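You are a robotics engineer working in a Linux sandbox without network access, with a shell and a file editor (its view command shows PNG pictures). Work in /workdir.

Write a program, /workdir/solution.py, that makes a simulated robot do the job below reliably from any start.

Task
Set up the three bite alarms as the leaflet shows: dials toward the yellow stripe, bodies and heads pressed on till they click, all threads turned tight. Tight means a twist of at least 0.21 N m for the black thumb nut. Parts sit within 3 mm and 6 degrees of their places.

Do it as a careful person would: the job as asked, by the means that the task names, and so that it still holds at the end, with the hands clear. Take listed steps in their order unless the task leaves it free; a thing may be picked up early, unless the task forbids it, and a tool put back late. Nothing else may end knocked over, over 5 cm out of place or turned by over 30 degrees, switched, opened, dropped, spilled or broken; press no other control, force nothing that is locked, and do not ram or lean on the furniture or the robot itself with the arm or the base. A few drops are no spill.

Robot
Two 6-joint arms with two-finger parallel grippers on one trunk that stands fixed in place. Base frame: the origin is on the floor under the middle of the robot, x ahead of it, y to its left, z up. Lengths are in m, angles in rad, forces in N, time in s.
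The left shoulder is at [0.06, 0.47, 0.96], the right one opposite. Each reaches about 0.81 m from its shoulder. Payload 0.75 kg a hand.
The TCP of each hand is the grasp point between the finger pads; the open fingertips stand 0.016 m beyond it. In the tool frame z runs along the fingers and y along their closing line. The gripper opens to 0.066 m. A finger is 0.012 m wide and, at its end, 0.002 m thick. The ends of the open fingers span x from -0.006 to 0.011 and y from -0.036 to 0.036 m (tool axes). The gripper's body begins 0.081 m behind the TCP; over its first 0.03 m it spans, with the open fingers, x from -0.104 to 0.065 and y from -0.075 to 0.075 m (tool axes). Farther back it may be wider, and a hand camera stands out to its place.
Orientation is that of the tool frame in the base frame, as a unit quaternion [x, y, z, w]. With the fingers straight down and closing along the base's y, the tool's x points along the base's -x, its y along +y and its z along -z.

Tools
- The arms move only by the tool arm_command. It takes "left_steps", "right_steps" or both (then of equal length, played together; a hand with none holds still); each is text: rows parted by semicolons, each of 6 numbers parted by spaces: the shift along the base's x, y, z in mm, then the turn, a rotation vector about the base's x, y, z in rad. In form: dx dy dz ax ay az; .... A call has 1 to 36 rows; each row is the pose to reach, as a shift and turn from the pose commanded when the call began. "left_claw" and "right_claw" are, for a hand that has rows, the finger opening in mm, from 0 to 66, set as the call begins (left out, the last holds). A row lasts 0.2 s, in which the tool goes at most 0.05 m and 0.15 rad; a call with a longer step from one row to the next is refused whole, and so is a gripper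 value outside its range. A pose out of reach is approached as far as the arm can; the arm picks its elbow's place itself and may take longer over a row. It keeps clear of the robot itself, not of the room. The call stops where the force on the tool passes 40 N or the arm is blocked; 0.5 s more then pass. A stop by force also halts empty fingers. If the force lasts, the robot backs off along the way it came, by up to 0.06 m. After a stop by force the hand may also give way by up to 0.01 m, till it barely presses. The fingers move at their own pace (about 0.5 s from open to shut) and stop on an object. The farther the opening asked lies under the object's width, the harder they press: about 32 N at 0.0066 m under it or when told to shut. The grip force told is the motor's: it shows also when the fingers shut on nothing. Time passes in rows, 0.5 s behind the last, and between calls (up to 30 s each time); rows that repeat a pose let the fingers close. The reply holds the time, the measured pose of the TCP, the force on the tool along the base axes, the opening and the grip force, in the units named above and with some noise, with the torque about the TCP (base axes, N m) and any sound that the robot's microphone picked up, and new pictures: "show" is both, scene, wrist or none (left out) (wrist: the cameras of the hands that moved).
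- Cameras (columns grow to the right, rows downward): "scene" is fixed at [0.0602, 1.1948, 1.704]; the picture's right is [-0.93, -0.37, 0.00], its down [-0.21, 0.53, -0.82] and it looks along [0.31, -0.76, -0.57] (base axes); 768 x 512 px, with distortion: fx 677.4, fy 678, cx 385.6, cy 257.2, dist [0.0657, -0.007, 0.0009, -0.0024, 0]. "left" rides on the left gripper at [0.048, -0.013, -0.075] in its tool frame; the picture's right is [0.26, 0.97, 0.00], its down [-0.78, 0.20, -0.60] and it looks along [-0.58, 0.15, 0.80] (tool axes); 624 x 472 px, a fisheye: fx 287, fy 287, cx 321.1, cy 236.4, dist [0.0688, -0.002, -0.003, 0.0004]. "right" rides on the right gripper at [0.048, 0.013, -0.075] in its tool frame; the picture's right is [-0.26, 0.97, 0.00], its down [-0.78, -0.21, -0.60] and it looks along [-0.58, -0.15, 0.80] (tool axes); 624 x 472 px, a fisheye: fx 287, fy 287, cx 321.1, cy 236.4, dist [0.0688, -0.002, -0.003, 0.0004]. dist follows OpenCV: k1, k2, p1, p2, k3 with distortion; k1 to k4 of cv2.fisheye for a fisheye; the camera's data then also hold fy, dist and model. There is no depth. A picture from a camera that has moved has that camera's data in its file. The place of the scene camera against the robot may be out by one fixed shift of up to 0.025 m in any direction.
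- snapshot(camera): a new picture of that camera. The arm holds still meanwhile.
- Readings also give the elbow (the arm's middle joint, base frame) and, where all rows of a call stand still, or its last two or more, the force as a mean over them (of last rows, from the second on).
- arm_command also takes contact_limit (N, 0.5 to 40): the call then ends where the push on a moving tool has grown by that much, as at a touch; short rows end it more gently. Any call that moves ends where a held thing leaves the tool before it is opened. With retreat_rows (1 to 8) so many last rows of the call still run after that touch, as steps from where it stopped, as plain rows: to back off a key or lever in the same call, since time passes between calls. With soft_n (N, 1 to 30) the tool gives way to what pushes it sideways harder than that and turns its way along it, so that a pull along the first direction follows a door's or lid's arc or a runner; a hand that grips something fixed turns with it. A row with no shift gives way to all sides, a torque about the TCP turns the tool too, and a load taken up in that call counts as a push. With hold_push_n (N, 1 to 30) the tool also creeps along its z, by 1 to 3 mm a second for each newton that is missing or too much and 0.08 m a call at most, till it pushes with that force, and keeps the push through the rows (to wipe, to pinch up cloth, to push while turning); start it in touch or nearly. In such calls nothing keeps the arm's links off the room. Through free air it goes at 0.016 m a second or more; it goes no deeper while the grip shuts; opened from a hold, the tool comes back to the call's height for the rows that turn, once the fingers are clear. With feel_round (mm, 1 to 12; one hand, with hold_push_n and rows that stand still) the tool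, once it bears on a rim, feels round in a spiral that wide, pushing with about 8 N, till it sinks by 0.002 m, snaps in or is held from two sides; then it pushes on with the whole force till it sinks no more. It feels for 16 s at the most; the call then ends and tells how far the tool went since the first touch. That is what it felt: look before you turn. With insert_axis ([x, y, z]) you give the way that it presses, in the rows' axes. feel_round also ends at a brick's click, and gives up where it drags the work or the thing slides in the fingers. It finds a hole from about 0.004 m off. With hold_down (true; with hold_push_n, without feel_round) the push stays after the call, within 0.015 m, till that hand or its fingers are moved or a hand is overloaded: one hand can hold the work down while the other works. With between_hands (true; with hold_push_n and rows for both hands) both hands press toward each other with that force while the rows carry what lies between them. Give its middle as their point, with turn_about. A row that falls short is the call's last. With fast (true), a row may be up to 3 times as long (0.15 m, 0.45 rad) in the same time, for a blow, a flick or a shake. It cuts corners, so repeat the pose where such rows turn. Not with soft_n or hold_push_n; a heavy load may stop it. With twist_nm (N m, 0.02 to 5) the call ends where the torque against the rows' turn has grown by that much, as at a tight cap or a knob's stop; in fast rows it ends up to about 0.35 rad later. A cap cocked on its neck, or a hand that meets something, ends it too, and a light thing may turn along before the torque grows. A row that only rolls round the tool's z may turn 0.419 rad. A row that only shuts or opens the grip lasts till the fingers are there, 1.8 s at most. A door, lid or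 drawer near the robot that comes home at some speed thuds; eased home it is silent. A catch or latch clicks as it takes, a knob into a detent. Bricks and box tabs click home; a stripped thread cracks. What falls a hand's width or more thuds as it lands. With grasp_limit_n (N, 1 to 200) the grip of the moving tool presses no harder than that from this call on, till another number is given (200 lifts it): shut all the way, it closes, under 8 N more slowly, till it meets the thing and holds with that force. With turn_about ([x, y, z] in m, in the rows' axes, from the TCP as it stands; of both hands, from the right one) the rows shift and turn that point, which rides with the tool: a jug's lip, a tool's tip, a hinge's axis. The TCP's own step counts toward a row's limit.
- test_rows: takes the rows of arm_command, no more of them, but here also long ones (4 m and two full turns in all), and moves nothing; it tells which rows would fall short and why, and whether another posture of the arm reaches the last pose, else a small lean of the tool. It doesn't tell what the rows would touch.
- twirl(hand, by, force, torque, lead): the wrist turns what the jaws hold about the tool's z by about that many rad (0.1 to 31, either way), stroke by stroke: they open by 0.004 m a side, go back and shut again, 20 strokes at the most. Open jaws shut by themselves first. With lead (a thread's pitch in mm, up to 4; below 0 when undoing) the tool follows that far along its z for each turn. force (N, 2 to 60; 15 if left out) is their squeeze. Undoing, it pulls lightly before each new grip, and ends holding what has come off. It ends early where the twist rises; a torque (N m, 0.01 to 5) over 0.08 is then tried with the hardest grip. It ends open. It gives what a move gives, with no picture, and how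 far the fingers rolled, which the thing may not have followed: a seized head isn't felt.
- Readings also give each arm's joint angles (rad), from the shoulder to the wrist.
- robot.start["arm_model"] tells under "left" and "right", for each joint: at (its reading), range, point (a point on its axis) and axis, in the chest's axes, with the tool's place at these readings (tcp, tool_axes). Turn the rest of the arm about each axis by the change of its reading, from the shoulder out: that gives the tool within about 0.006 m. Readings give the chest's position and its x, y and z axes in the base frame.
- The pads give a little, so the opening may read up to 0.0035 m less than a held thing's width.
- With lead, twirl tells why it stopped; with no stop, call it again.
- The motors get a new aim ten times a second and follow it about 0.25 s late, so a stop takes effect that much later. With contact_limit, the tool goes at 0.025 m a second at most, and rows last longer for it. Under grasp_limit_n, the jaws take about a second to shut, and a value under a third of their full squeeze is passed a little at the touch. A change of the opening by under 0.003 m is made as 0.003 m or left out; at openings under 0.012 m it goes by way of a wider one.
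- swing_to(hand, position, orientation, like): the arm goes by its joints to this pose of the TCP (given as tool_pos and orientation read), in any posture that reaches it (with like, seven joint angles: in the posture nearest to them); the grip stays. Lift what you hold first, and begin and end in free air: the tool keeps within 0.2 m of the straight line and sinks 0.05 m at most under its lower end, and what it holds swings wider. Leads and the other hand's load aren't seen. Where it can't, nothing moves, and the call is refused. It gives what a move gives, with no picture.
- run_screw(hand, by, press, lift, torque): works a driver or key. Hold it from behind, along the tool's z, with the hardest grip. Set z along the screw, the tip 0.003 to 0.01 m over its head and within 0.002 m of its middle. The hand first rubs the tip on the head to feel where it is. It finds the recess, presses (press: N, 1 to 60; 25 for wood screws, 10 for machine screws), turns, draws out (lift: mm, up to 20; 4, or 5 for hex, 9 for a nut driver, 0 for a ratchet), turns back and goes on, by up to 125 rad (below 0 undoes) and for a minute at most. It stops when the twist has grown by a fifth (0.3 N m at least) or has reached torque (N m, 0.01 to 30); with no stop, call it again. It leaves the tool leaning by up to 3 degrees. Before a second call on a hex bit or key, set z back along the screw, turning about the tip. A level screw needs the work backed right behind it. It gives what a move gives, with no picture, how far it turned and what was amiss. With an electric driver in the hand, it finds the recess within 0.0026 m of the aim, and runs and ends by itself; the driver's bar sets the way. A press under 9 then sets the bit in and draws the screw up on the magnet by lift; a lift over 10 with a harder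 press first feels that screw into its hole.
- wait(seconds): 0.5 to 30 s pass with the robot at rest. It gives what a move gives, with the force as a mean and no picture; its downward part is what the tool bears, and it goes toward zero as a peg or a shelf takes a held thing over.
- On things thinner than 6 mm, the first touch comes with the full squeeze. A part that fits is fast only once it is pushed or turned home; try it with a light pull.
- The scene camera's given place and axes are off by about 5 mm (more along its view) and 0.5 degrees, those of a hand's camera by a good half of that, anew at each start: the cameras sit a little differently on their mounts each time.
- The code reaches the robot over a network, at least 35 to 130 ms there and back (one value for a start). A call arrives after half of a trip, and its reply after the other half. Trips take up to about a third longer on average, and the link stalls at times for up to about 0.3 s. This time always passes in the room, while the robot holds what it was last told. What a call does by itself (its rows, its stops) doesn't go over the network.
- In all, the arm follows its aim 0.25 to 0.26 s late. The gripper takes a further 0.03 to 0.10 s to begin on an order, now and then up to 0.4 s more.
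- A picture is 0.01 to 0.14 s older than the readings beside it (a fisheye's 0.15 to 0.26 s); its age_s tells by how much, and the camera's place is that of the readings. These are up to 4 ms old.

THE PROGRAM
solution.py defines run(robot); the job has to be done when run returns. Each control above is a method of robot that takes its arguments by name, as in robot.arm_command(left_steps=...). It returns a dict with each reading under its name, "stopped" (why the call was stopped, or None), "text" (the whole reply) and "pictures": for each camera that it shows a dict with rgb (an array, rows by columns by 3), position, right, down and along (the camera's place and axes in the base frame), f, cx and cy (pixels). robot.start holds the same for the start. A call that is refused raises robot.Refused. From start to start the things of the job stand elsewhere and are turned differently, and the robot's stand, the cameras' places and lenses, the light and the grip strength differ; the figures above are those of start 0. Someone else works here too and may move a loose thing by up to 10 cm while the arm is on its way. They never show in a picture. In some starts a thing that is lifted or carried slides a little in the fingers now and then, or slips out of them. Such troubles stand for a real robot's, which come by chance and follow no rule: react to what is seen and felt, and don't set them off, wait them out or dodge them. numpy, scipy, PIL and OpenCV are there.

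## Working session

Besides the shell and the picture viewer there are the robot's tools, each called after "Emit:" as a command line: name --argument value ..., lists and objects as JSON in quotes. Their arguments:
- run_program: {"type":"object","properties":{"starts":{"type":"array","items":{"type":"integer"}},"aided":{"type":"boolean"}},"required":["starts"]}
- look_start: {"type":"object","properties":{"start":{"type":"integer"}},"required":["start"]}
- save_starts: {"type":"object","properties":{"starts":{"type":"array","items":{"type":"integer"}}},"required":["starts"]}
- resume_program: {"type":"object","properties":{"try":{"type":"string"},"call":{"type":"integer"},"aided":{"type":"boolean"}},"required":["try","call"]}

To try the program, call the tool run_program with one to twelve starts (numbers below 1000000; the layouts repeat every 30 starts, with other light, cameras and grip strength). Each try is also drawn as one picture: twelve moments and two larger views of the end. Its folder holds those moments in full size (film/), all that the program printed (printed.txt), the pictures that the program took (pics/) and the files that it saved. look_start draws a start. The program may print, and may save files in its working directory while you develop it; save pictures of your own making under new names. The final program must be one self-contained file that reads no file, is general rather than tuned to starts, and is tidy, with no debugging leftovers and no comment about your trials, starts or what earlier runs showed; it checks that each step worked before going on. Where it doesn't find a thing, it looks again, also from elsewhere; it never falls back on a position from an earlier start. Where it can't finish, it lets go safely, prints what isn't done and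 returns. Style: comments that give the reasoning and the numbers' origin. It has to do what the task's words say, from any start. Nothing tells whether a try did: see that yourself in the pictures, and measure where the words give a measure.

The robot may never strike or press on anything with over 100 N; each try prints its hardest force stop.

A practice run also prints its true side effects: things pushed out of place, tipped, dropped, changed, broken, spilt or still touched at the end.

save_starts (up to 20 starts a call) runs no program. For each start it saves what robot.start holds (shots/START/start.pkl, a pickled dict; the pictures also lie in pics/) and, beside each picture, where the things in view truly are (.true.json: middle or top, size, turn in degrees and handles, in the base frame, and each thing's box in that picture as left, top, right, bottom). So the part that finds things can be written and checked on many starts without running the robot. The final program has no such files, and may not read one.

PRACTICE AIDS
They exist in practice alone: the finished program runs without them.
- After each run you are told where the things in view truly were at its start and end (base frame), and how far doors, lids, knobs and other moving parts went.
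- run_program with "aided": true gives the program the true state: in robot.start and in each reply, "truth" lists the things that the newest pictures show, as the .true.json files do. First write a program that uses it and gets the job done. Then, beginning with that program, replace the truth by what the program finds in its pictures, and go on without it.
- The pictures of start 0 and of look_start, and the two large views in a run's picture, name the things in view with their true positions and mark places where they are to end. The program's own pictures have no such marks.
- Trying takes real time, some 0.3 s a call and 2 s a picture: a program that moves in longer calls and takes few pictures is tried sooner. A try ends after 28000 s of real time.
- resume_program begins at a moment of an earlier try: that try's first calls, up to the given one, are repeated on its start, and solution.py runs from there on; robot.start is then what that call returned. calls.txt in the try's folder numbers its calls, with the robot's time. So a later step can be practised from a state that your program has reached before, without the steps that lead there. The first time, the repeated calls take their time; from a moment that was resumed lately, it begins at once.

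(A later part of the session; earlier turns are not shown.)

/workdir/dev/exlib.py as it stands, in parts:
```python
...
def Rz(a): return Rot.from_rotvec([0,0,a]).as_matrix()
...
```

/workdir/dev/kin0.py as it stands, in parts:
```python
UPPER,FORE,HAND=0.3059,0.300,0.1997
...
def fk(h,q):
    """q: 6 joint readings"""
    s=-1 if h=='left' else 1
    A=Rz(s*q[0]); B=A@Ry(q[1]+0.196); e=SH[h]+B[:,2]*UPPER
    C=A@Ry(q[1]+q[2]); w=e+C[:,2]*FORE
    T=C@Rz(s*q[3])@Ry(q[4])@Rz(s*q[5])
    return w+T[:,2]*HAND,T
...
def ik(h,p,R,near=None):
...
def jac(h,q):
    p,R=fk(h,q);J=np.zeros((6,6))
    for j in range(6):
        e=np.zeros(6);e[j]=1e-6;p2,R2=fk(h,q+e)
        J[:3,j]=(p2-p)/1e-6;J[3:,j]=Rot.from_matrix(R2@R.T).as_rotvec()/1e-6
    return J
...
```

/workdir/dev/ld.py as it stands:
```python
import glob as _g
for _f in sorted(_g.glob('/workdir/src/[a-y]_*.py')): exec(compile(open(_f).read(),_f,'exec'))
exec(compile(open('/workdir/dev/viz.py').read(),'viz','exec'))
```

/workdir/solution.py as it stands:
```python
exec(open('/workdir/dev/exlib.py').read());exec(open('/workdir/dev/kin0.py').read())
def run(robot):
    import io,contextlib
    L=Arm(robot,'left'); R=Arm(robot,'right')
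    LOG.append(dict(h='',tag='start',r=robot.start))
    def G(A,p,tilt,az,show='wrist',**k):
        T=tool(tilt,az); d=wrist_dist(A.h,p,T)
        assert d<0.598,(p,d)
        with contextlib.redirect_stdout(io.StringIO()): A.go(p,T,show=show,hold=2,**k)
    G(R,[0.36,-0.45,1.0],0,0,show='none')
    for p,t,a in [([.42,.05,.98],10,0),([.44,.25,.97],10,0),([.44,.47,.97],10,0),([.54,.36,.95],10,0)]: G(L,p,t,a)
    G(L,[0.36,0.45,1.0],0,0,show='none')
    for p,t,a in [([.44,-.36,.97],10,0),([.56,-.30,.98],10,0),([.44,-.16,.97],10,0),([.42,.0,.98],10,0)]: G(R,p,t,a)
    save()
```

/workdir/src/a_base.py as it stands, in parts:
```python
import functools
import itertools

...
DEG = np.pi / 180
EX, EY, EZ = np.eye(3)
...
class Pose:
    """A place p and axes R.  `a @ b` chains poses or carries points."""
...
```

Emit:
run_program --starts '[3,5,8,13,14,20]'

```text
start 3: the program crashed; ended at 18 s after 9 calls; force stops 0; side effects: none; picture: runs/007_start3/film.png
truly, at the start (base frame, m): square post middle [0.61, -0.218, 0.81], turned -90.0 degrees; square post middle [0.61, -0.282, 0.81], turned -90.0 degrees; buzz bar middle [0.439, 0.049, 0.754], turned -114.0 degrees; alarm battery middle [0.427, -0.232, 0.764], turned -93.0 degrees; alarm battery middle [0.655, -0.337, 0.764], turned -67.0 degrees; alarm battery middle [0.54, -0.382, 0.764], turned -64.0 degrees; black thumb nut middle [0.564, -0.126, 0.748], turned -110.0 degrees; black thumb nut middle [0.566, -0.295, 0.748], turned -72.0 degrees; red alarm body middle [0.464, 0.394, 0.773], turned -72.0 degrees; red alarm head middle [0.538, 0.444, 0.77], turned -106.0 degrees; green alarm body middle [0.442, 0.469, 0.773], turned -75.0 degrees; green alarm head middle [0.63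, 0.32, 0.77], turned -67.0 degrees; blue alarm body middle [0.596, 0.219, 0.773], turned -83.0 degrees; blue alarm head middle [0.54, 0.302, 0.77], turned -104.0 degrees; leaflet middle [0.803, 0.414, 0.873], turned -94.0 degrees
truly, at the end (base frame, m): square post middle [0.61, -0.218, 0.81], turned -90.0 degrees; square post middle [0.61, -0.282, 0.81], turned -90.0 degrees; buzz bar middle [0.439, 0.049, 0.754], turned -114.0 degrees; alarm battery middle [0.427, -0.232, 0.764], turned -93.0 degrees; alarm battery middle [0.655, -0.337, 0.764], turned -67.0 degrees; alarm battery middle [0.54, -0.382, 0.764], turned -64.0 degrees; black thumb nut middle [0.564, -0.126, 0.748], turned -110.0 degrees; black thumb nut middle [0.566, -0.295, 0.748], turned -72.0 degrees; red alarm body middle [0.464, 0.394, 0.773], turned -72.0 degrees; red alarm head middle [0.538, 0.444, 0.77], turned -106.0 degrees; green alarm body middle [0.442, 0.469, 0.773], turned -75.0 degrees; green alarm head middle [0.63, 0.32, 0.77], turned -67.0 degrees; blue alarm body middle [0.596, 0.219, 0.773], turned -83.0 degrees; blue alarm head middle [0.54, 0.302, 0.77], turned -104.0 degrees
Traceback (most recent call last):
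  File "solution.py", line 13, in run
    for p,t,a in [([.44,-.36,.97],10,0),([.56,-.30,.98],10,0),([.44,-.16,.97],10,0),([.42,.0,.98],10,0)]: G(R,p,t,a)
                                                                                                          ~^^^^^^^^^
  File "solution.py", line 8, in G
    assert d<0.598,(p,d)
           ^^^^^^^
AssertionError: ([0.42, 0.0, 0.98], np.float64(0.6112928142497666))

start 5: the program crashed; ended at 18 s after 9 calls; force stops 0; side effects: none; picture: runs/007_start5/film.png
truly, at the start (base frame, m): square post middle [0.61, -0.218, 0.81], turned -90.0 degrees; square post middle [0.61, -0.282, 0.81], turned -90.0 degrees; buzz bar middle [0.456, 0.072, 0.754], turned -66.0 degrees; alarm battery middle [0.469, -0.389, 0.764], turned -61.0 degrees; alarm battery middle [0.645, -0.413, 0.764], turned -76.0 degrees; alarm battery middle [0.525, -0.296, 0.764], turned -57.0 degrees; black thumb nut middle [0.373, -0.19, 0.748], turned -55.0 degrees; black thumb nut middle [0.499, -0.183, 0.748], turned -76.0 degrees; red alarm body middle [0.358, 0.374, 0.773], turned -81.0 degrees; red alarm head middle [0.494, 0.48, 0.77], turned -100.0 degrees; green alarm body middle [0.488, 0.384, 0.773], turned -66.0 degrees; green alarm head middle [0.635, 0.305, 0.77], turned -72.0 degrees; blue alarm body middle [0.429, 0.295, 0.773], turned -115.0 degrees; blue alarm head middle [0.52, 0.311, 0.77], turned -91.0 degrees
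truly, at the end (base frame, m): square post middle [0.61, -0.218, 0.81], turned -90.0 degrees; square post middle [0.61, -0.282, 0.81], turned -90.0 degrees; buzz bar middle [0.456, 0.072, 0.754], turned -66.0 degrees; alarm battery middle [0.469, -0.389, 0.764], turned -61.0 degrees; alarm battery middle [0.645, -0.413, 0.764], turned -76.0 degrees; alarm battery middle [0.525, -0.296, 0.764], turned -57.0 degrees; black thumb nut middle [0.373, -0.19, 0.748], turned -55.0 degrees; black thumb nut middle [0.499, -0.183, 0.748], turned -76.0 degrees; red alarm body middle [0.358, 0.374, 0.773], turned -81.0 degrees; red alarm head middle [0.494, 0.48, 0.77], turned -100.0 degrees; green alarm body middle [0.488, 0.384, 0.773], turned -66.0 degrees; green alarm head middle [0.635, 0.305, 0.77], turned -72.0 degrees; blue alarm body middle [0.429, 0.295, 0.773], turned -115.0 degrees; blue alarm head middle [0.52, 0.311, 0.77], turned -91.0 degrees
Traceback (most recent call last):
  File "solution.py", line 13, in run
    for p,t,a in [([.44,-.36,.97],10,0),([.56,-.30,.98],10,0),([.44,-.16,.97],10,0),([.42,.0,.98],10,0)]: G(R,p,t,a)
                                                                                                          ~^^^^^^^^^
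  File "solution.py", line 8, in G
    assert d<0.598,(p,d)
           ^^^^^^^
AssertionError: ([0.42, 0.0, 0.98], np.float64(0.6112928142497666))

start 8: the program crashed; ended at 19 s after 9 calls; force stops 0; side effects: none; picture: runs/007_start8/film.png
truly, at the start (base frame, m): square post middle [0.61, -0.218, 0.81], turned -90.0 degrees; square post middle [0.61, -0.282, 0.81], turned -90.0 degrees; buzz bar middle [0.45, 0.029, 0.754], turned -114.0 degrees; alarm battery middle [0.48, -0.372, 0.764], turned -82.0 degrees; alarm battery middle [0.521, -0.331, 0.764], turned -112.0 degrees; alarm battery middle [0.547, -0.269, 0.764], turned -53.0 degrees; black thumb nut middle [0.584, -0.113, 0.748], turned -51.0 degrees; black thumb nut middle [0.35, -0.216, 0.748], turned -100.0 degrees; red alarm body middle [0.356, 0.305, 0.773], turned -103.0 degrees; red alarm head middle [0.493, 0.345, 0.77], turned -80.0 degrees; green alarm body middle [0.476, 0.42, 0.773], turned -93.0 degrees; green alarm head middle [0.566, 0.239, 0.77], turned -83.0 degrees; blue alarm body middle [0.503, 0.256, 0.773], turned -73.0 degrees; blue alarm head middle [0.559, 0.331, 0.77], turned -81.0 degrees
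truly, at the end (base frame, m): square post middle [0.61, -0.218, 0.81], turned -90.0 degrees; square post middle [0.61, -0.282, 0.81], turned -90.0 degrees; buzz bar middle [0.45, 0.029, 0.754], turned -114.0 degrees; alarm battery middle [0.48, -0.372, 0.764], turned -82.0 degrees; alarm battery middle [0.521, -0.331, 0.764], turned -112.0 degrees; alarm battery middle [0.547, -0.269, 0.764], turned -53.0 degrees; black thumb nut middle [0.584, -0.113, 0.748], turned -51.0 degrees; black thumb nut middle [0.35, -0.216, 0.748], turned -100.0 degrees; red alarm body middle [0.356, 0.305, 0.773], turned -103.0 degrees; red alarm head middle [0.493, 0.345, 0.77], turned -80.0 degrees; green alarm body middle [0.476, 0.42, 0.773], turned -93.0 degrees; green alarm head middle [0.566, 0.239, 0.77], turned -83.0 degrees; blue alarm body middle [0.503, 0.256, 0.773], turned -73.0 degrees; blue alarm head middle [0.559, 0.331, 0.77], turned -81.0 degrees; leaflet middle [0.746, 0.474, 0.873], turned -78.0 degrees
Traceback (most recent call last):
  File "solution.py", line 13, in run
    for p,t,a in [([.44,-.36,.97],10,0),([.56,-.30,.98],10,0),([.44,-.16,.97],10,0),([.42,.0,.98],10,0)]: G(R,p,t,a)
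                                                                                                          ~^^^^^^^^^
  File "solution.py", line 8, in G
    assert d<0.598,(p,d)
           ^^^^^^^
AssertionError: ([0.42, 0.0, 0.98], np.float64(0.6112928142497666))

start 13: the program crashed; ended at 19 s after 9 calls; force stops 0; side effects: none; picture: runs/007_start13/film.png
truly, at the start (base frame, m): square post middle [0.61, -0.168, 0.81], turned -90.0 degrees; square post middle [0.61, -0.232, 0.81], turned -90.0 degrees; buzz bar middle [0.499, 0.094, 0.754], turned -99.0 degrees; alarm battery middle [0.422, -0.352, 0.764], turned -92.0 degrees; alarm battery middle [0.548, -0.264, 0.764], turned -73.0 degrees; alarm battery middle [0.481, -0.345, 0.764], turned -114.0 degrees; black thumb nut middle [0.419, -0.094, 0.748], turned -77.0 degrees; black thumb nut middle [0.413, -0.217, 0.748], turned -108.0 degrees; red alarm body middle [0.388, 0.327, 0.773], turned -100.0 degrees; red alarm head middle [0.475, 0.415, 0.77], turned -127.0 degrees; green alarm body middle [0.389, 0.426, 0.773], turned -97.0 degrees; green alarm head middle [0.525, 0.317, 0.77], turned -117.0 degrees; blue alarm body middle [0.426, 0.264, 0.773], turned -86.0 degrees; blue alarm head middle [0.539, 0.431, 0.77], turned -89.0 degrees
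truly, at the end (base frame, m): square post middle [0.61, -0.168, 0.81], turned -90.0 degrees; square post middle [0.61, -0.232, 0.81], turned -90.0 degrees; buzz bar middle [0.499, 0.094, 0.754], turned -99.0 degrees; alarm battery middle [0.422, -0.352, 0.764], turned -92.0 degrees; alarm battery middle [0.548, -0.264, 0.764], turned -73.0 degrees; alarm battery middle [0.481, -0.345, 0.764], turned -114.0 degrees; black thumb nut middle [0.419, -0.094, 0.748], turned -77.0 degrees; black thumb nut middle [0.413, -0.217, 0.748], turned -108.0 degrees; red alarm body middle [0.388, 0.327, 0.773], turned -100.0 degrees; red alarm head middle [0.475, 0.415, 0.77], turned -127.0 degrees; green alarm body middle [0.389, 0.426, 0.773], turned -97.0 degrees; green alarm head middle [0.525, 0.317, 0.77], turned -117.0 degrees; blue alarm body middle [0.426, 0.264, 0.773], turned -86.0 degrees; blue alarm head middle [0.539, 0.431, 0.77], turned -89.0 degrees
Traceback (most recent call last):
  File "solution.py", line 13, in run
    for p,t,a in [([.44,-.36,.97],10,0),([.56,-.30,.98],10,0),([.44,-.16,.97],10,0),([.42,.0,.98],10,0)]: G(R,p,t,a)
                                                                                                          ~^^^^^^^^^
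  File "solution.py", line 8, in G
    assert d<0.598,(p,d)
           ^^^^^^^
AssertionError: ([0.42, 0.0, 0.98], np.float64(0.6112928142497666))

start 14: the program crashed; ended at 19 s after 9 calls; force stops 0; side effects: none; picture: runs/007_start14/film.png
truly, at the start (base frame, m): square post middle [0.61, -0.218, 0.81], turned -90.0 degrees; square post middle [0.61, -0.282, 0.81], turned -90.0 degrees; buzz bar middle [0.448, 0.078, 0.754], turned -68.0 degrees; alarm battery middle [0.529, -0.237, 0.764], turned -77.0 degrees; alarm battery middle [0.538, -0.375, 0.764], turned -127.0 degrees; alarm battery middle [0.483, -0.372, 0.764], turned -92.0 degrees; black thumb nut middle [0.435, -0.176, 0.748], turned -100.0 degrees; black thumb nut middle [0.459, -0.244, 0.748], turned -120.0 degrees; red alarm body middle [0.379, 0.369, 0.773], turned -121.0 degrees; red alarm head middle [0.518, 0.366, 0.77], turned -97.0 degrees; green alarm body middle [0.482, 0.43, 0.773], turned -89.0 degrees; green alarm head middle [0.595, 0.306, 0.77], turned -101.0 degrees; blue alarm body middle [0.331, 0.164, 0.773], turned -95.0 degrees; blue alarm head middle [0.574, 0.372, 0.77], turned -76.0 degrees
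truly, at the end (base frame, m): square post middle [0.61, -0.218, 0.81], turned -90.0 degrees; square post middle [0.61, -0.282, 0.81], turned -90.0 degrees; buzz bar middle [0.448, 0.078, 0.754], turned -68.0 degrees; alarm battery middle [0.529, -0.237, 0.764], turned -77.0 degrees; alarm battery middle [0.538, -0.375, 0.764], turned -127.0 degrees; alarm battery middle [0.483, -0.372, 0.764], turned -92.0 degrees; black thumb nut middle [0.435, -0.176, 0.748], turned -100.0 degrees; black thumb nut middle [0.459, -0.244, 0.748], turned -120.0 degrees; red alarm body middle [0.379, 0.369, 0.773], turned -121.0 degrees; red alarm head middle [0.518, 0.366, 0.77], turned -97.0 degrees; green alarm body middle [0.482, 0.43, 0.773], turned -89.0 degrees; green alarm head middle [0.595, 0.306, 0.77], turned -101.0 degrees; blue alarm body middle [0.331, 0.164, 0.773], turned -95.0 degrees; blue alarm head middle [0.574, 0.372, 0.77], turned -76.0 degrees
Traceback (most recent call last):
  File "solution.py", line 13, in run
    for p,t,a in [([.44,-.36,.97],10,0),([.56,-.30,.98],10,0),([.44,-.16,.97],10,0),([.42,.0,.98],10,0)]: G(R,p,t,a)
                                                                                                          ~^^^^^^^^^
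  File "solution.py", line 8, in G
    assert d<0.598,(p,d)
           ^^^^^^^
AssertionError: ([0.42, 0.0, 0.98], np.float64(0.6112928142497666))

start 20: the program crashed; ended at 18 s after 9 calls; force stops 0; side effects: none; picture: runs/007_start20/film.png
truly, at the start (base frame, m): square post middle [0.61, -0.218, 0.81], turned -90.0 degrees; square post middle [0.61, -0.282, 0.81], turned -90.0 degrees; buzz bar middle [0.438, 0.055, 0.754], turned -113.0 degrees; alarm battery middle [0.394, -0.302, 0.764], turned -82.0 degrees; alarm battery middle [0.647, -0.334, 0.764], turned -114.0 degrees; alarm battery middle [0.571, -0.369, 0.764], turned -74.0 degrees; black thumb nut middle [0.564, -0.137, 0.748], turned -76.0 degrees; black thumb nut middle [0.383, -0.164, 0.748], turned -96.0 degrees; red alarm body middle [0.413, 0.366, 0.773], turned -124.0 degrees; red alarm head middle [0.511, 0.37, 0.77], turned -116.0 degrees; green alarm body middle [0.475, 0.451, 0.773], turned -97.0 degrees; green alarm head middle [0.592, 0.222, 0.77], turned -113.0 degrees; blue alarm body middle [0.499, 0.298, 0.773], turned -126.0 degrees; blue alarm head middle [0.597, 0.409, 0.77], turned -85.0 degrees
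truly, at the end (base frame, m): square post middle [0.61, -0.218, 0.81], turned -90.0 degrees; square post middle [0.61, -0.282, 0.81], turned -90.0 degrees; buzz bar middle [0.438, 0.055, 0.754], turned -113.0 degrees; alarm battery middle [0.394, -0.302, 0.764], turned -82.0 degrees; alarm battery middle [0.571, -0.369, 0.764], turned -74.0 degrees; black thumb nut middle [0.564, -0.137, 0.748], turned -76.0 degrees; black thumb nut middle [0.383, -0.164, 0.748], turned -96.0 degrees; red alarm body middle [0.413, 0.366, 0.773], turned -124.0 degrees; red alarm head middle [0.511, 0.37, 0.77], turned -116.0 degrees; green alarm body middle [0.475, 0.451, 0.773], turned -97.0 degrees; green alarm head middle [0.592, 0.222, 0.77], turned -113.0 degrees; blue alarm body middle [0.499, 0.298, 0.773], turned -126.0 degrees; blue alarm head middle [0.597, 0.409, 0.77], turned -85.0 degrees
Traceback (most recent call last):
  File "solution.py", line 13, in run
    for p,t,a in [([.44,-.36,.97],10,0),([.56,-.30,.98],10,0),([.44,-.16,.97],10,0),([.42,.0,.98],10,0)]: G(R,p,t,a)
                                                                                                          ~^^^^^^^^^
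  File "solution.py", line 8, in G
    assert d<0.598,(p,d)
           ^^^^^^^
AssertionError: ([0.42, 0.0, 0.98], np.float64(0.6112928142497666))
```

```bash
cd /workdir; ls runs/007_start3/pics | tr '\n' ' '; cat runs/007_start3/pics/002_left.json; echo; cat > /tmp/t.py <<'E'
exec(open('/workdir/dev/exlib.py').read().split('class Arm')[0]);exec(open('/workdir/dev/kin0.py').read())
np.set_printoptions(suppress=True,linewidth=200,precision=1)
for run in ('003_start0','004_start0','005_start0','005_start1','006_start0','006_start2'):
  L=pickle.load(open(f'/workdir/runs/{run}/log.pkl','rb'))
  for h in('left','right'):
    D=[];prev=None
    for l in L:
        if l['h']!=h: continue
        r=l['r'];q=np.delete(r[h+'_joint angles'],2)
        if r['stopped'] or 'out of reach' in r['text']: break
        a=ik(h,l['p'],l['R'],q)
        if a is None: break
        if prev is not None: D.append((q,a,q-prev))
        prev=q
    if len(D)<8: continue
    q,a,d=map(np.array,zip(*D))
    s=-1 if h=='left' else 1
    e=np.sin(q[:,1]+.196)*UPPER; w=np.sin(q[:,1]+q[:,2])*FORE
    Z=np.array([(Rz(-s*x[0])@fk(h,x)[1])[:,2] for x in q])
    G=np.array([jac(h,x)[2]-0.1*np.cross(jac(h,x)[3:].T,fk(h,x)[1][:,2])[:,2] for x in q])  # height of hand's com per joint
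    print(run,h,len(D))
    for j in range(6):
        m=np.abs(d[:,j])>.012
        if m.sum()<6: continue
        X=np.c_[np.sign(d[m,j]),np.ones(m.sum()),G[m,j]*(j>0)]
        y=(a-q)[m,j]*1000;c=np.linalg.lstsq(X,y,rcond=None)[0]
        print('   j%d n=%d lag,bias,grav'%(j,m.sum()),c,'rms %.1f'%np.std(y-X@c),'G range',(G[m,j].min()*1000).round(),(G[m,j].max()*1000).round())
E
python /tmp/t.py
```

```text
000_left.json 000_left.png 000_right.json 000_right.png 000_scene.json 000_scene.png 002_left.json 002_left.png 003_left.json 003_left.png 005_left.json 005_left.png 006_left.json 006_left.png 009_right.json 009_right.png 010_right.json 010_right.png 011_right.json 011_right.png {"position": [0.3608, 0.0374, 1.0459], "right": [-0.2473, 0.9677, -0.0478], "down": [0.6586, 0.2041, 0.7242], "along": [0.7106, 0.1476, -0.6879], "f": 287.0, "cx": 321.1, "cy": 236.4, "fy": 287.0, "dist": [0.0688, -0.002, -0.003, 0.0004], "model": "fisheye", "age_s": 0.241}
004_start0 right 19
   j0 n=14 lag,bias,grav [ 2.7 -7.5  0. ] rms 3.0 G range -0.0 0.0
   j1 n=14 lag,bias,grav [16.4 -3.  11.6] rms 10.3 G range -615.0 -320.0
   j2 n=13 lag,bias,grav [ 8.  10.3 70.5] rms 9.8 G range -335.0 -128.0
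   j3 n=12 lag,bias,grav [  2.4  16.3 493.1] rms 17.3 G range -61.0 14.0
   j4 n=14 lag,bias,grav [   8.3  -10.8 -259.4] rms 9.8 G range -55.0 66.0
   j5 n=14 lag,bias,grav [ 4.2e+00 -8.5e+00 -9.3e+11] rms 16.1 G range -0.0 0.0
005_start0 left 245
   j0 n=30 lag,bias,grav [1.5 2.8 0. ] rms 2.8 G range -0.0 0.0
   j1 n=10 lag,bias,grav [17.  16.9 35.3] rms 7.5 G range -596.0 -423.0
   j2 n=23 lag,bias,grav [  2.5  56.6 234.8] rms 5.2 G range -344.0 -276.0
   j3 n=39 lag,bias,grav [   0.7   -7.9 -284.8] rms 3.0 G range -60.0 4.0
   j4 n=33 lag,bias,grav [    2.      1.1 -1128.7] rms 4.2 G range -14.0 4.0
   j5 n=35 lag,bias,grav [ 4.4e-01 -1.5e+00  1.3e+10] rms 7.4 G range -0.0 0.0
005_start1 left 245
   j0 n=33 lag,bias,grav [2.  3.8 0. ] rms 2.4 G range -0.0 0.0
   j1 n=7 lag,bias,grav [18.9  9.4 12.8] rms 7.1 G range -594.0 -422.0
   j2 n=24 lag,bias,grav [  2.5  53.  236.7] rms 4.0 G range -343.0 -277.0
   j3 n=38 lag,bias,grav [   1.3   -9.4 -263.2] rms 4.0 G range -60.0 4.0
   j4 n=27 lag,bias,grav [    2.6    -1.6 -1445.9] rms 4.1 G range -15.0 4.0
   j5 n=35 lag,bias,grav [1.6e+00 1.5e+00 2.7e+10] rms 8.0 G range -0.0 0.0
006_start0 left 97
   j0 n=16 lag,bias,grav [-0.7  3.6  0. ] rms 2.9 G range -0.0 0.0
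   j1 n=17 lag,bias,grav [20.5 19.4 45. ] rms 7.2 G range -543.0 -363.0
   j2 n=17 lag,bias,grav [ 8.8  4.4 81.4] rms 9.5 G range -308.0 -264.0
   j3 n=15 lag,bias,grav [  -1.1  -19.5 -817.5] rms 11.0 G range -64.0 16.0
   j4 n=18 lag,bias,grav [  6.3   7.1 137. ] rms 8.3 G range -39.0 34.0
   j5 n=20 lag,bias,grav [-6.3e+00 -3.2e-01  1.2e+11] rms 16.9 G range -0.0 0.0
006_start0 right 15
   j0 n=14 lag,bias,grav [ 2.7 -6.5  0. ] rms 1.8 G range -0.0 0.0
   j1 n=14 lag,bias,grav [15.7  1.4 32. ] rms 8.6 G range -604.0 -364.0
   j2 n=15 lag,bias,grav [  0.  126.8 425.8] rms 14.4 G range -331.0 -280.0
   j3 n=13 lag,bias,grav [  4.3  23.9 258. ] rms 5.5 G range -78.0 5.0
   j4 n=15 lag,bias,grav [  -1.1  -17.1 -450.1] rms 11.0 G range -60.0 13.0
   j5 n=14 lag,bias,grav [ 8.7e+00 -1.1e+01 -1.4e+11] rms 8.3 G range -0.0 0.0
006_start2 left 97
   j0 n=16 lag,bias,grav [-0.2  2.4  0. ] rms 2.5 G range -0.0 0.0
   j1 n=16 lag,bias,grav [18.9 21.2 47.6] rms 6.4 G range -544.0 -360.0
   j2 n=17 lag,bias,grav [  5.8  31.1 175. ] rms 8.9 G range -307.0 -264.0
   j3 n=16 lag,bias,grav [  -1.   -11.5 -598.8] rms 7.4 G range -64.0 16.0
   j4 n=17 lag,bias,grav [  3.    6.5 251.5] rms 9.7 G range -40.0 34.0
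   j5 n=23 lag,bias,grav [-5.4e+00 -3.1e+00 -7.7e+10] rms 11.2 G range -0.0 0.0
006_start2 right 15
   j0 n=15 lag,bias,grav [ 1.9 -5.9  0. ] rms 2.7 G range -0.0 0.0
   j1 n=14 lag,bias,grav [ 13.4 -14.4   4.2] rms 7.6 G range -604.0 -366.0
   j2 n=15 lag,bias,grav [ -2.5 168.6 555.6] rms 13.7 G range -331.0 -281.0
   j3 n=13 lag,bias,grav [  2.9  20.3 163.6] rms 3.9 G range -78.0 6.0
   j4 n=15 lag,bias,grav [   0.6  -16.5 -494.5] rms 10.4 G range -59.0 13.0
   j5 n=14 lag,bias,grav [ 9.5e+00 -8.8e+00  3.4e+10] rms 7.0 G range -0.0 0.0
```

```bash
cd /workdir; cat > src/e_linkage.py <<'E'
# ---------------------------------------------------------------------------
# The arms' geometry.  The room's frame is the base frame raised to the table top.
# ---------------------------------------------------------------------------

TABLE = 0.74   # a usual table; only the first guess, each arm measures its height over it

# Upper arm, forearm, wrist to TCP, and the crank in the upper arm: from robot.start["arm_model"].
UPPER, FORE, HAND, CRANK = 0.3059, 0.300, 0.1997, 0.196


def about_z(angle):
    c, s = math.cos(angle), math.sin(angle)
    return np.array([[c, -s, 0], [s, c, 0], [0, 0, 1]])


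def about_y(angle):
    c, s = math.cos(angle), math.sin(angle)
    return np.array([[c, 0, s], [0, 1, 0], [-s, 0, c]])


def pointing(tilt, heading=0.0):
    """Tool axes with the fingers `tilt` off straight down toward `heading`, camera behind them."""
    return about_z(heading) @ about_y(-tilt) @ np.diag([-1., 1, -1])


def linkage(q):
    """The tool's pose from the shoulder, and each joint's axis and a point on it."""
    waist = about_z(q[0])
    elbow = waist @ about_y(q[1] + CRANK)[:, 2] * UPPER
    forearm = waist @ about_y(q[1] + q[2])
    wrist = elbow + forearm[:, 2] * FORE
    rolled = forearm @ about_z(q[3])
    tool = rolled @ about_y(q[4]) @ about_z(q[5])
    axes = np.array([EZ, waist[:, 1], waist[:, 1], forearm[:, 2], rolled[:, 1], tool[:, 2]])
    points = np.array([0 * EZ, 0 * EZ, elbow, wrist, wrist, wrist])
    return Pose(wrist + tool[:, 2] * HAND, tool), axes, points


def jacobian(q):
    """The tool's shift and turn per radian of each joint (6 by 6)."""
    tool, axes, points = linkage(q)
    return np.r_[np.cross(axes, tool.p - points).T, axes.T]


def joints_for(tool):
    """Joint angles, elbow up, that put the tool at this pose from the shoulder; None if too far."""
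    x, y, z = tool.p - tool.R[:, 2] * HAND
    span = math.hypot(x, y, z)
    if not 0.1 < span < UPPER + FORE:
        return None
    waist, pitch = math.atan2(y, x), math.atan2(math.hypot(x, y), z)
    upper = pitch - math.acos((UPPER ** 2 + span ** 2 - FORE ** 2) / (2 * UPPER * span))
    fore = pitch + math.acos((FORE ** 2 + span ** 2 - UPPER ** 2) / (2 * FORE * span))
    rest = (about_z(waist) @ about_y(fore)).T @ tool.R
    return np.array([waist, upper - CRANK, fore - upper + CRANK, math.atan2(rest[1, 2], rest[0, 2]),
                     math.acos(np.clip(rest[2, 2], -1, 1)), math.atan2(rest[2, 1], -rest[2, 0])])
E
sed -i 's/^import itertools$/import itertools\nimport math/' src/a_base.py
cat > dev/ex5.py <<'E'
exec(open('/workdir/dev/ld.py').read())
LOG=[]
class A0:
    def __init__(s,robot,h):
        s.r,s.h=robot,h; s.sg=np.array([-1,1,1,-1,1,-1.]) if h=='left' else np.ones(6)
        s.sh=np.array([.06,.47 if h=='left' else -.47,.96])
    def rd(s,r,tag,aims=None):
        s.q=np.delete(r[s.h+'_joint angles'],2)*s.sg
        LOG.append(dict(h=s.h,tag=tag,aim=s.aim.copy(),q=s.q,aims=aims,r={k:v for k,v in r.items() if k!='pictures'}))
        if r['stopped'] or 'reach' in r['text']: print(tag,r['stopped'],r['text'][-200:])
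    def ik(s,p,t,a=0):
        q=joints_for(Pose(np.array(p)-s.sh,pointing(t*DEG,a*DEG))); assert q is not None and q[2]>.5 and q[4]>.25,(p,t,a,q); return q
    def swing(s,q):
        T=linkage(q)[0]; s.aim=q.copy()
        r=s.r.swing_to(hand=s.h,position=list(T.p+s.sh),orientation=list(Rotation.from_matrix(T.R).as_quat()),like=list(np.insert(q*s.sg,2,0))); s.rd(r,'swing'); return r
    def go(s,q,tag='',hold=3,step=.06,**k):
        n=int(np.abs(q-s.aim).max()/step)+1; aims=[s.aim+(q-s.aim)*(i+1)/n for i in range(n)]+[q]*hold
        assert len(aims)<=36
        T0=linkage(s.aim)[0]
        rows=';'.join(' '.join('%.6f'%v for v in (linkage(a)[0]-T0)*[1e3,1e3,1e3,1,1,1]) for a in aims)
        r=s.r.arm_command(**{s.h+'_steps':rows},**k); s.aim=q.copy(); s.rd(r,tag,aims); return r
def run(robot):
    rng=np.random.default_rng(1)
    for h,sg in(('right',-1),('left',1)):
        A=A0(robot,h); home=A.ik([.36,.45*sg,1.0],0)
        r=A.swing(home); A.go(home,'rest')
        if h=='left': print(r['text'])
        for k in range(30 if h=='left' else 12):
            while 1:
                try: q=A.ik([rng.uniform(.36,.58),.05+sg*rng.uniform(0,.28),rng.uniform(.92,1.0)],rng.uniform(10,55),rng.uniform(-50,20)*sg)
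                except AssertionError: continue
                if np.abs(q-A.aim).max()<1.5: break
            A.go(q,'big')
            A.go(q+rng.choice([-1,1],6)*np.array([.02,.06,.04,.03,.03,.03])*[1,.7,1,1,1,1]-[0,.02,0,0,0,0],'small')
        A.go(A.ik([.40,.3*sg,1.0],10),'big');A.go(home,'big')
    # press on the bare table in front of the plate's right end
    A=A0(robot,'right');A.swing(A.ik([.36,-.45,1.0],0))
    A.go(A.ik([.36,-.05,.9],40),'big',right_claw=0); q=A.ik([.36,-.02,.76],40); A.go(q,'big',step=.03)
    K=np.array([55,120,200,15,60,6.])
    for f in(3,6,10,14,18,22,10,0):
        A.go(q+jacobian(q).T@[0,0,-f,0,0,0]/K,'press%d'%f,step=.015)
    A.go(A.ik([.36,-.05,.9],40),'big')
    pickle.dump(LOG,open('log.pkl','wb'))
E
cat > dev/dry.py <<'E'
# dry run of an exploration script on a kinematic stand-in: python dev/dry.py script
import sys,os
os.chdir('/tmp');exec(open(sys.argv[1]).read())
class Fake:
    start=start(0)
    def __getattr__(s,n): return lambda **k: dict(s.start,text='',stopped=None)
run(Fake());print('dry ok')
E
cp dev/ex5.py solution.py; python dev/dry.py /workdir/solution.py
```

```text
dry ok
```

Emit:
run_program --starts '[0]'

```text
start 0: the program ran to its end; ended at 274 s after 104 calls; force stops 1, the hardest at 48 N; side effects: none; picture: runs/008_start0/film.png
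truly, at the start (base frame, m): square post middle [0.61, -0.218, 0.81], turned -90.0 degrees; square post middle [0.61, -0.282, 0.81], turned -90.0 degrees; buzz bar middle [0.456, 0.081, 0.754], turned -90.0 degrees; alarm battery middle [0.384, -0.256, 0.764], turned -110.0 degrees; alarm battery middle [0.646, -0.279, 0.764], turned -81.0 degrees; alarm battery middle [0.617, -0.39, 0.764], turned -111.0 degrees; black thumb nut middle [0.34, -0.107, 0.748], turned -102.0 degrees; black thumb nut middle [0.529, -0.26, 0.748], turned -106.0 degrees; red alarm body middle [0.459, 0.381, 0.773], turned -72.0 degrees; red alarm head middle [0.577, 0.453, 0.77], turned -70.0 degrees; green alarm body middle [0.469, 0.481, 0.773], turned -116.0 degrees; green alarm head middle [0.541, 0.275, 0.77], turned -89.0 degrees; blue alarm body middle [0.372, 0.25, 0.773], turned -97.0 degrees; blue alarm head middle [0.531, 0.347, 0.77], turned -122.0 degrees
truly, at the end (base frame, m): square post middle [0.61, -0.218, 0.81], turned -90.0 degrees; square post middle [0.61, -0.282, 0.81], turned -90.0 degrees; buzz bar middle [0.456, 0.081, 0.754], turned -90.0 degrees; alarm battery middle [0.384, -0.256, 0.764], turned -110.0 degrees; alarm battery middle [0.646, -0.279, 0.764], turned -81.0 degrees; alarm battery middle [0.617, -0.39, 0.764], turned -111.0 degrees; black thumb nut middle [0.34, -0.107, 0.748], turned -102.0 degrees; black thumb nut middle [0.529, -0.26, 0.748], turned -106.0 degrees; red alarm body middle [0.459, 0.381, 0.773], turned -72.0 degrees; red alarm head middle [0.577, 0.453, 0.77], turned -70.0 degrees; green alarm body middle [0.469, 0.481, 0.773], turned -116.0 degrees; green alarm head middle [0.541, 0.275, 0.77], turned -89.0 degrees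; blue alarm body middle [0.372, 0.25, 0.773], turned -97.0 degrees; blue alarm head middle [0.531, 0.347, 0.77], turned -122.0 degrees; leaflet middle [0.746, 0.458, 0.873], turned -91.0 degrees
clock: 79.5
left_tool_pos: [0.3611, 0.4481, 0.9918]
left_orientation: [-0.002, 1.0, 0.002, -0.017]
left_ft_force: [9.4, -1.6, 2.4]
left_moment: [-0.04, 0.24, 0.04]
left_finger_gap: 0.066
left_grasp_force: 0.1
left_joint angles: [0.075, -0.138, 0.0, 1.958, -0.002, 1.354, 0.077]
left_elbow: [0.078, 0.4688, 1.2649]
right_tool_pos: [0.3624, -0.4492, 0.992]
right_orientation: [-0.002, 1.0, -0.003, -0.015]
right_ft_force: [7.3, 1.0, 0.9]
right_moment: [-0.03, -0.22, 0.0]
right_finger_gap: 0.066
right_grasp_force: 0.0
right_joint angles: [0.07, -0.136, 0.0, 1.955, -0.002, 1.353, 0.066]
right_elbow: [0.0779, -0.4689, 1.2649]
chest position: [0.0, -0.0, 0.9602]
chest axes: [[1.0, 0.0001, 0.0], [-0.0001, 1.0, 0.0], [0.0, 0.0, 1.0]]
press18 stopped in row 3 (right hand): the force on the tool passed its limit at 48 N (the readings are from after the stop); the commanded pose is now the measured one ]]
stops so far: 1, the hardest at 48 N
stopped in row 3 (right hand): the force on the tool passed its limit at 48 N (the readings are from after the stop); the commanded pose is now the measured one
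```

```bash
cd /workdir; cat > /tmp/t.py <<'E'
exec(open('/workdir/dev/ld.py').read())
np.set_printoptions(precision=1)
L=pickle.load(open('runs/008_start0/log.pkl','rb'))
def tau(l):
    r=l['r'];h=l['h'];F=r.get(h+'_mean force',r[h+'_ft_force'])
    return jacobian(l['q']).T@np.r_[F,r[h+'_moment']]
def grav(q):
    J=jacobian(q);return J[2]-0.1*np.cross(J[3:].T,linkage(q)[0].R[:,2])[:,2]
for l in L[-11:]:
    r=l['r'];h=l['h']
    print(l['tag'],'%.1f'%r['clock'],np.array(r[h+'_tool_pos'])*1000,'aim-q',(l['aim']-l['q'])*1000,'tau',tau(l).round(2).tolist(),r[h+'_ft_force'],r[h+'_moment'])
for h in('left','right'):
    D=[(l,l['q']-p['q']) for p,l in zip(L[:-11],L[1:-11]) if l['h']==h==p['h'] and l['tag']!='swing']
    e=np.array([(l['aim']-l['q'])*1000 for l,d in D]);d=np.array([d for l,d in D]);T=np.array([tau(l) for l,_ in D]);G=np.array([grav(l['q']) for l,_ in D])
    for j in range(6):
        m=np.abs(d[:,j])>.008
        X=np.c_[np.sign(d[m,j]),np.ones(m.sum()),G[m,j]*(0<j<5)];c=np.linalg.lstsq(X,e[m,j],rcond=None)[0]
        X2=np.c_[T[m,j],X[:,1:]];c2=np.linalg.lstsq(X2,e[m,j],rcond=None)[0]
        print(h,j,m.sum(),'lag,bias,grav',c,'rms %.1f'%np.std(e[m,j]-X@c),'| per Nm',c2,'rms %.1f'%np.std(e[m,j]-X2@c2))
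    if h=='left':
        for (l,dd),ee in list(zip(D,e))[:24]: print(l['tag'][:3],'%.1f'%l['r']['clock'],(dd*1000).round().astype(int),ee.round().astype(int))
E
python /tmp/t.py
```

```text
big 254.5 [358.5 -56.2 893. ] aim-q [  2.9  -1.9 -16.5  -4.1  -2.4  -4.9] tau [-1.07, -0.17, 2.09, 0.37, 1.68, 0.01] [-2.4, -8.3, 1.3] [-0.16, 0.06, -0.14]
big 258.1 [359.4 -26.9 756.9] aim-q [  2.4   0.7 -13.5  -2.6  -7.6   0.8] tau [-1.06, -1.04, 2.05, 0.4, 1.9, 0.02] [-3.9, -9.5, 5.8] [-0.12, 0.03, -0.13]
press3 259.7 [359.6 -26.7 756.8] aim-q [ 3.4 12.9 -5.5  8.  -9.7  4.8] tau [-2.09, -4.89, 1.28, -0.29, 2.93, -0.11] [-5.3, -13.0, 14.9] [0.02, 0.02, 0.16]
press6 261.3 [359.8 -26.6 756.7] aim-q [  5.4  26.1  -0.5  18.5 -11.8   5.8] tau [-0.75, -9.07, -2.54, -1.25, 2.2, -0.12] [-3.3, -5.6, 21.0] [-0.2, -0.07, -0.01]
press10 262.9 [359.9 -26.6 756.7] aim-q [  5.4  43.6   8.8  32.9 -14.7  11.8] tau [-1.22, -13.01, -4.26, -2.1, 2.7, -0.23] [-1.5, -7.3, 28.2] [-0.17, -0.17, 0.16]
press14 264.4 [359.9 -26.6 756.6] aim-q [  7.4  61.2  14.1  51.3 -17.5  11.8] tau [-1.44, -18.09, -7.85, -3.34, 2.74, -0.23] [0.9, -3.2, 36.5] [-0.34, -0.37, 0.03]
press18 265.4 [359.5 -27.3 757. ] aim-q [  7.4  79.8  19.4  67.7 -23.3  16.8] tau [-0.62, -6.66, -2.93, -1.06, 1.03, 0.09] [0.0, -1.5, 13.4] [-0.08, -0.1, -0.17]
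press22 267.0 [359.8 -27.1 757. ] aim-q [  7.4  97.4  22.7  96.1 -25.1   5.8] tau [-0.06, -5.01, -4.62, -1.44, -0.77, 0.01] [4.5, 7.5, 6.7] [-0.02, -0.1, -0.02]
press10 269.2 [367.4 -17.1 767.7] aim-q [  7.4  46.6  32.8  65.9 -17.7  19.8] tau [-0.18, 1.48, 1.12, 0.39, 0.04, 0.04] [-0.6, -1.2, -4.5] [0.11, 0.07, 0.04]
press0 271.1 [377.9  -4.4 791.4] aim-q [ 10.4  27.7  42.5  54.4 -10.6  30.8] tau [0.35, 2.58, 1.24, 0.5, -0.19, 0.03] [0.1, 0.0, -4.6] [-0.11, -0.03, -0.15]
big 273.5 [382.6 -23.1 937.8] aim-q [ 11.9 -15.9 127.5  35.9  -9.4  74.1] tau [1.61, 1.0, -2.1, -0.24, -2.2, 0.01] [4.5, 10.3, -4.0] [0.18, -0.05, 0.16]
left 0 60 lag,bias,grav [ 2.9 -0.1  0. ] rms 1.8 | per Nm [-1.5 -0.4  0. ] rms 3.2
left 1 50 lag,bias,grav [21.9 11.5 72.4] rms 3.4 | per Nm [  0.  -65.2 -85. ] rms 19.4
left 2 62 lag,bias,grav [ 8.9 23.7 91.2] rms 3.7 | per Nm [-3.  16.3 66. ] rms 3.9
left 3 61 lag,bias,grav [  2.9   0.2 125.2] rms 4.1 | per Nm [  5.7  -1.4 184.9] rms 4.8
left 4 61 lag,bias,grav [ 4.  -2.8 23.1] rms 3.4 | per Nm [ 1.1 -2.5 33. ] rms 4.9
left 5 62 lag,bias,grav [ 3.5 -2.4  0. ] rms 4.8 | per Nm [22.6 -2.5  0. ] rms 5.8
res 80.9 [ 3 -2  2  0  0  2] [  5 -30   3  -2  -5   8]
big 84.5 [-345  458 -333   -4 -656   80] [ -2  -3 -13  -1 -12   1]
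sma 86.0 [-18 -20 -37 -29 -37 -22] [ -4 -45 -16  -2  -5  -7]
big 91.8 [ -127   -62   305  1103  -192 -1362] [ -5 -38   1  21  -3 -23]
sma 93.2 [-26   0  39 -13 -27 -50] [  1 -16   2   4  -6  -3]
big 95.8 [-360    5  -65 -298   12  399] [ -4 -35 -16  -2   2   5]
sma 97.1 [  9   0  21  17  33 -19] [  7 -13   3  11  -1  -6]
big 101.9 [  169   497 -1024  -485   855    93] [  3  -5 -13  -3   2  -1]
sma 103.5 [ 21 -12  22  19 -21  27] [  2 -55   5   8  -7   2]
big 106.4 [  54 -237  522  142 -267 -218] [  5 -45   1   6  -9  -5]
sma 108.0 [ 20 -61 -21  35  18  18] [  5 -46 -18   1   3   7]
big 111.2 [  33 -285  499 -225 -348  584] [  1 -40   7  -1  -7  -1]
sma 112.8 [-16 -63 -24 -30  28  30] [ -3 -39  -9  -1  -5  -1]
big 115.7 [   9   35  -30   68  252 -504] [  1   1 -13   6   2  -2]
sma 117.3 [-19 -24  23 -24 -20  26] [  0 -37   4   0  -8   2]
big 120.9 [   3 -199  408  685 -497 -321] [  1 -31   3   9  -3 -10]
sma 122.4 [-14 -65  39  18 -26 -21] [ -5 -28   4  21  -7 -19]
big 128.0 [   2  538 -848 -957  600 1249] [ -2  -2 -17   0   4  -1]
sma 129.4 [-19  26 -48 -27  37  30] [-3 -6 -9 -3 -3 -1]
big 132.5 [ 343 -302  514 -187 -552  360] [  6 -40   8 -17 -13  15]
sma 133.9 [-10   0  45 -44  16 -14] [ -4 -18   3  -3   1  -1]
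big 138.3 [-199  349 -616  550  284 -871] [ -4   1 -23   3  10  -6]
sma 139.9 [ 14 -17  17 -26 -12  24] [  2 -44   0  -1  -8   0]
big 142.9 [-220  181 -419 -143  517   19] [ -7 -11  -7   3   2  -1]
right 0 26 lag,bias,grav [ 2.  -1.2  0. ] rms 2.1 | per Nm [-1.8 -1.1  0. ] rms 2.7
right 1 24 lag,bias,grav [21.5  6.8 62.4] rms 2.8 | per Nm [ -9.6 -63.9 -92.7] rms 15.3
right 2 26 lag,bias,grav [ 7.3 17.7 73.4] rms 3.3 | per Nm [-3.1 25.9 96.2] rms 3.3
right 3 26 lag,bias,grav [  2.3   1.1 142.8] rms 4.2 | per Nm [  3.3   2.1 188.8] rms 4.6
right 4 26 lag,bias,grav [  3.2  -3.8 -27.9] rms 3.8 | per Nm [ 1.9 -1.3 22.4] rms 4.0
right 5 26 lag,bias,grav [ 3.5 -0.5  0. ] rms 4.5 | per Nm [20.3  0.5  0. ] rms 5.6
```

```bash
cd /workdir; cat >> /tmp/t.py <<'E'
print('-----')
D=[(l,l['q']-p['q']) for p,l in zip(L[:-11],L[1:-11]) if l['h']==p['h'] and l['tag']!='swing']
e=np.array([(l['aim']-l['q'])*1000 for l,d in D]);d=np.array([d for l,d in D]);G=np.array([grav(l['q']) for l,_ in D])
m=(np.abs(d)>.008).all(1);res=np.zeros((m.sum(),6))
for j in range(6):
    X=np.c_[np.sign(d[m,j]),np.ones(m.sum()),G[m,j]*(0<j<5),np.sign(d[m,j])*G[m,j]*(0<j<3)];c=np.linalg.lstsq(X,e[m,j],rcond=None)[0];res[:,j]=e[m,j]-X@c;print(j,c)
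np.set_printoptions(precision=2)
print(res.std(0));print(np.corrcoef(res.T))
C=np.array([jacobian(l['q'])@r for (l,_),r in zip([x for x,k in zip(D,m) if k],res)]);print(C.std(0),np.abs(C).max(0))
sm=np.array([l['tag']=='small' for l,_ in D])[m];print('small',res[sm].std(0),'big',res[~sm].std(0))
exec(open('dev/exlib.py').read().split('class Arm')[0]);exec(open('dev/kin0.py').read())
L=pickle.load(open('runs/006_start0/log.pkl','rb'))
for t in('j0','j2','j4'):
    X=[l for l in L if l['tag']==t];q0=np.delete(X[0]['r']['left_joint angles'],2);a0=X[0]['qs'][-1]
    print(t,(q0).round(2))
    print(np.array([[(l['qs'][-1]-a0)[int(t[1])]*1000]+list((np.delete(l['r']['left_joint angles'],2)-q0)*1000) for l in X]).round().astype(int).T)
E
python /tmp/t.py | sed -n '/-----/,$p'
```

```text
-----
0 [ 2.6 -0.7  0.   0. ]
1 [  2.5  -0.8  49.6 -38.9]
2 [ 14.3  28.8 106.4  19.1]
3 [  2.6   0.4 121.    0. ]
4 [  3.8  -3.8 -12.4   0. ]
5 [ 3.7 -2.   0.   0. ]
[1.93 2.44 3.73 4.4  3.79 4.98]
[[ 1.   -0.02 -0.05 -0.37  0.05  0.31]
 [-0.02  1.   -0.67  0.2   0.33 -0.13]
 [-0.05 -0.67  1.   -0.09 -0.5  -0.06]
 [-0.37  0.2  -0.09  1.    0.16 -0.81]
 [ 0.05  0.33 -0.5   0.16  1.   -0.1 ]
 [ 0.31 -0.13 -0.06 -0.81 -0.1   1.  ]]
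[0.85 0.69 0.96 2.99 3.03 2.72] [2.44 1.87 2.85 6.55 9.5  6.16]
small [1.91 2.06 3.54 4.09 3.5  4.51] big [1.91 2.7  3.89 4.61 4.01 5.26]
j0 [ 0.8   0.67  1.48 -1.01  0.65  1.53]
[[  0   2   4   6   8  10   8   6   4   2   0  -2  -4  -6  -8 -10 -12 -14  -8  -2]
 [  0   0   2   3   7   7   7   7   7   3   3   0  -2  -4  -5  -9 -11 -14 -14  -5]
 [  0   0   0   0   0   0   2   2   2   2   2   2   2   2   2   2   2   2   3   3]
 [  0   2   2   2   2   5   5   5   7  10  10  10  10  12  12  12  12  12  12  12]
 [  0  -5  -5  -5  -7 -12 -12 -12 -14 -14 -18 -18 -18 -18  -4  -4  -4  -4  -4 -14]
 [  0  -7  -7  -7  -7  -7  -9  -9 -12 -14 -14 -14 -14 -14 -14 -14 -14 -14 -14 -14]
 [  0   0   0   0   2   6   6   6   6   6  13  11  11   7   2   2   2  -3   0   9]]
j2 [ 0.8   0.67  1.49 -1.02  0.63  1.55]
[[  0   4   8  12  16  20  16  12   8   4   0  -4  -8 -12 -16 -20 -24 -28 -16  -4]
 [  0   0   0   0   0   0   0   0   0   0   0   0   0   0   0   2   2   2   2   2]
 [  0   0   0   0   0   1   1   1   1   1   1   3   3   3   3   3   3   5   5   5]
 [  0   4  10  12  14  21  21  21  21  19  12   2   2  -2  -7  -7 -16 -17 -17  -7]
 [  0   6   2   7  11   7  11   6  -1   7  11  13   7   9  18   6   9  11   7   6]
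 [  0  -2  -2  -2  -2  -2  -2   0   0   2   2   3   3  -2   2   2   2   2   0  -2]
 [  0  -5   0 -10 -12  -7 -10  -7  -2 -14 -14 -14 -10 -12 -21  -7 -14 -10 -10  -5]]
j4 [ 0.8   0.67  1.48 -1.02  0.63  1.54]
[[  0   3   6   9  12  15  12   9   6   3   0  -3  -6  -9 -12 -15 -18 -21 -12  -3]
 [  0   0   0  -2  -2  -2  -2  -2  -2  -2  -2  -2   0   0   0   0   0   0   0   0]
 [  0   0   0   0   0   2   2   2   2   2   2   2   2   2   3   3   3   3   3   3]
 [  0   2   7   7   9   9   9   9   9   9   9   9   9   9   9   9   9   9   9   9]
 [  0  -4  -6  -6  -6  -6  -6  -6  -4  -4  -4  -4  -6  -6   0   0  -6  -6  -4   3]
 [  0   0   0   5   5   5   5   5   7   7   3   3   1   1  -7  -7 -16 -16 -14  -2]
 [  0   0   0   2   2   2   2   2   0   0   0   0   0   0  -2  -2   5   0   0  -4]]
```

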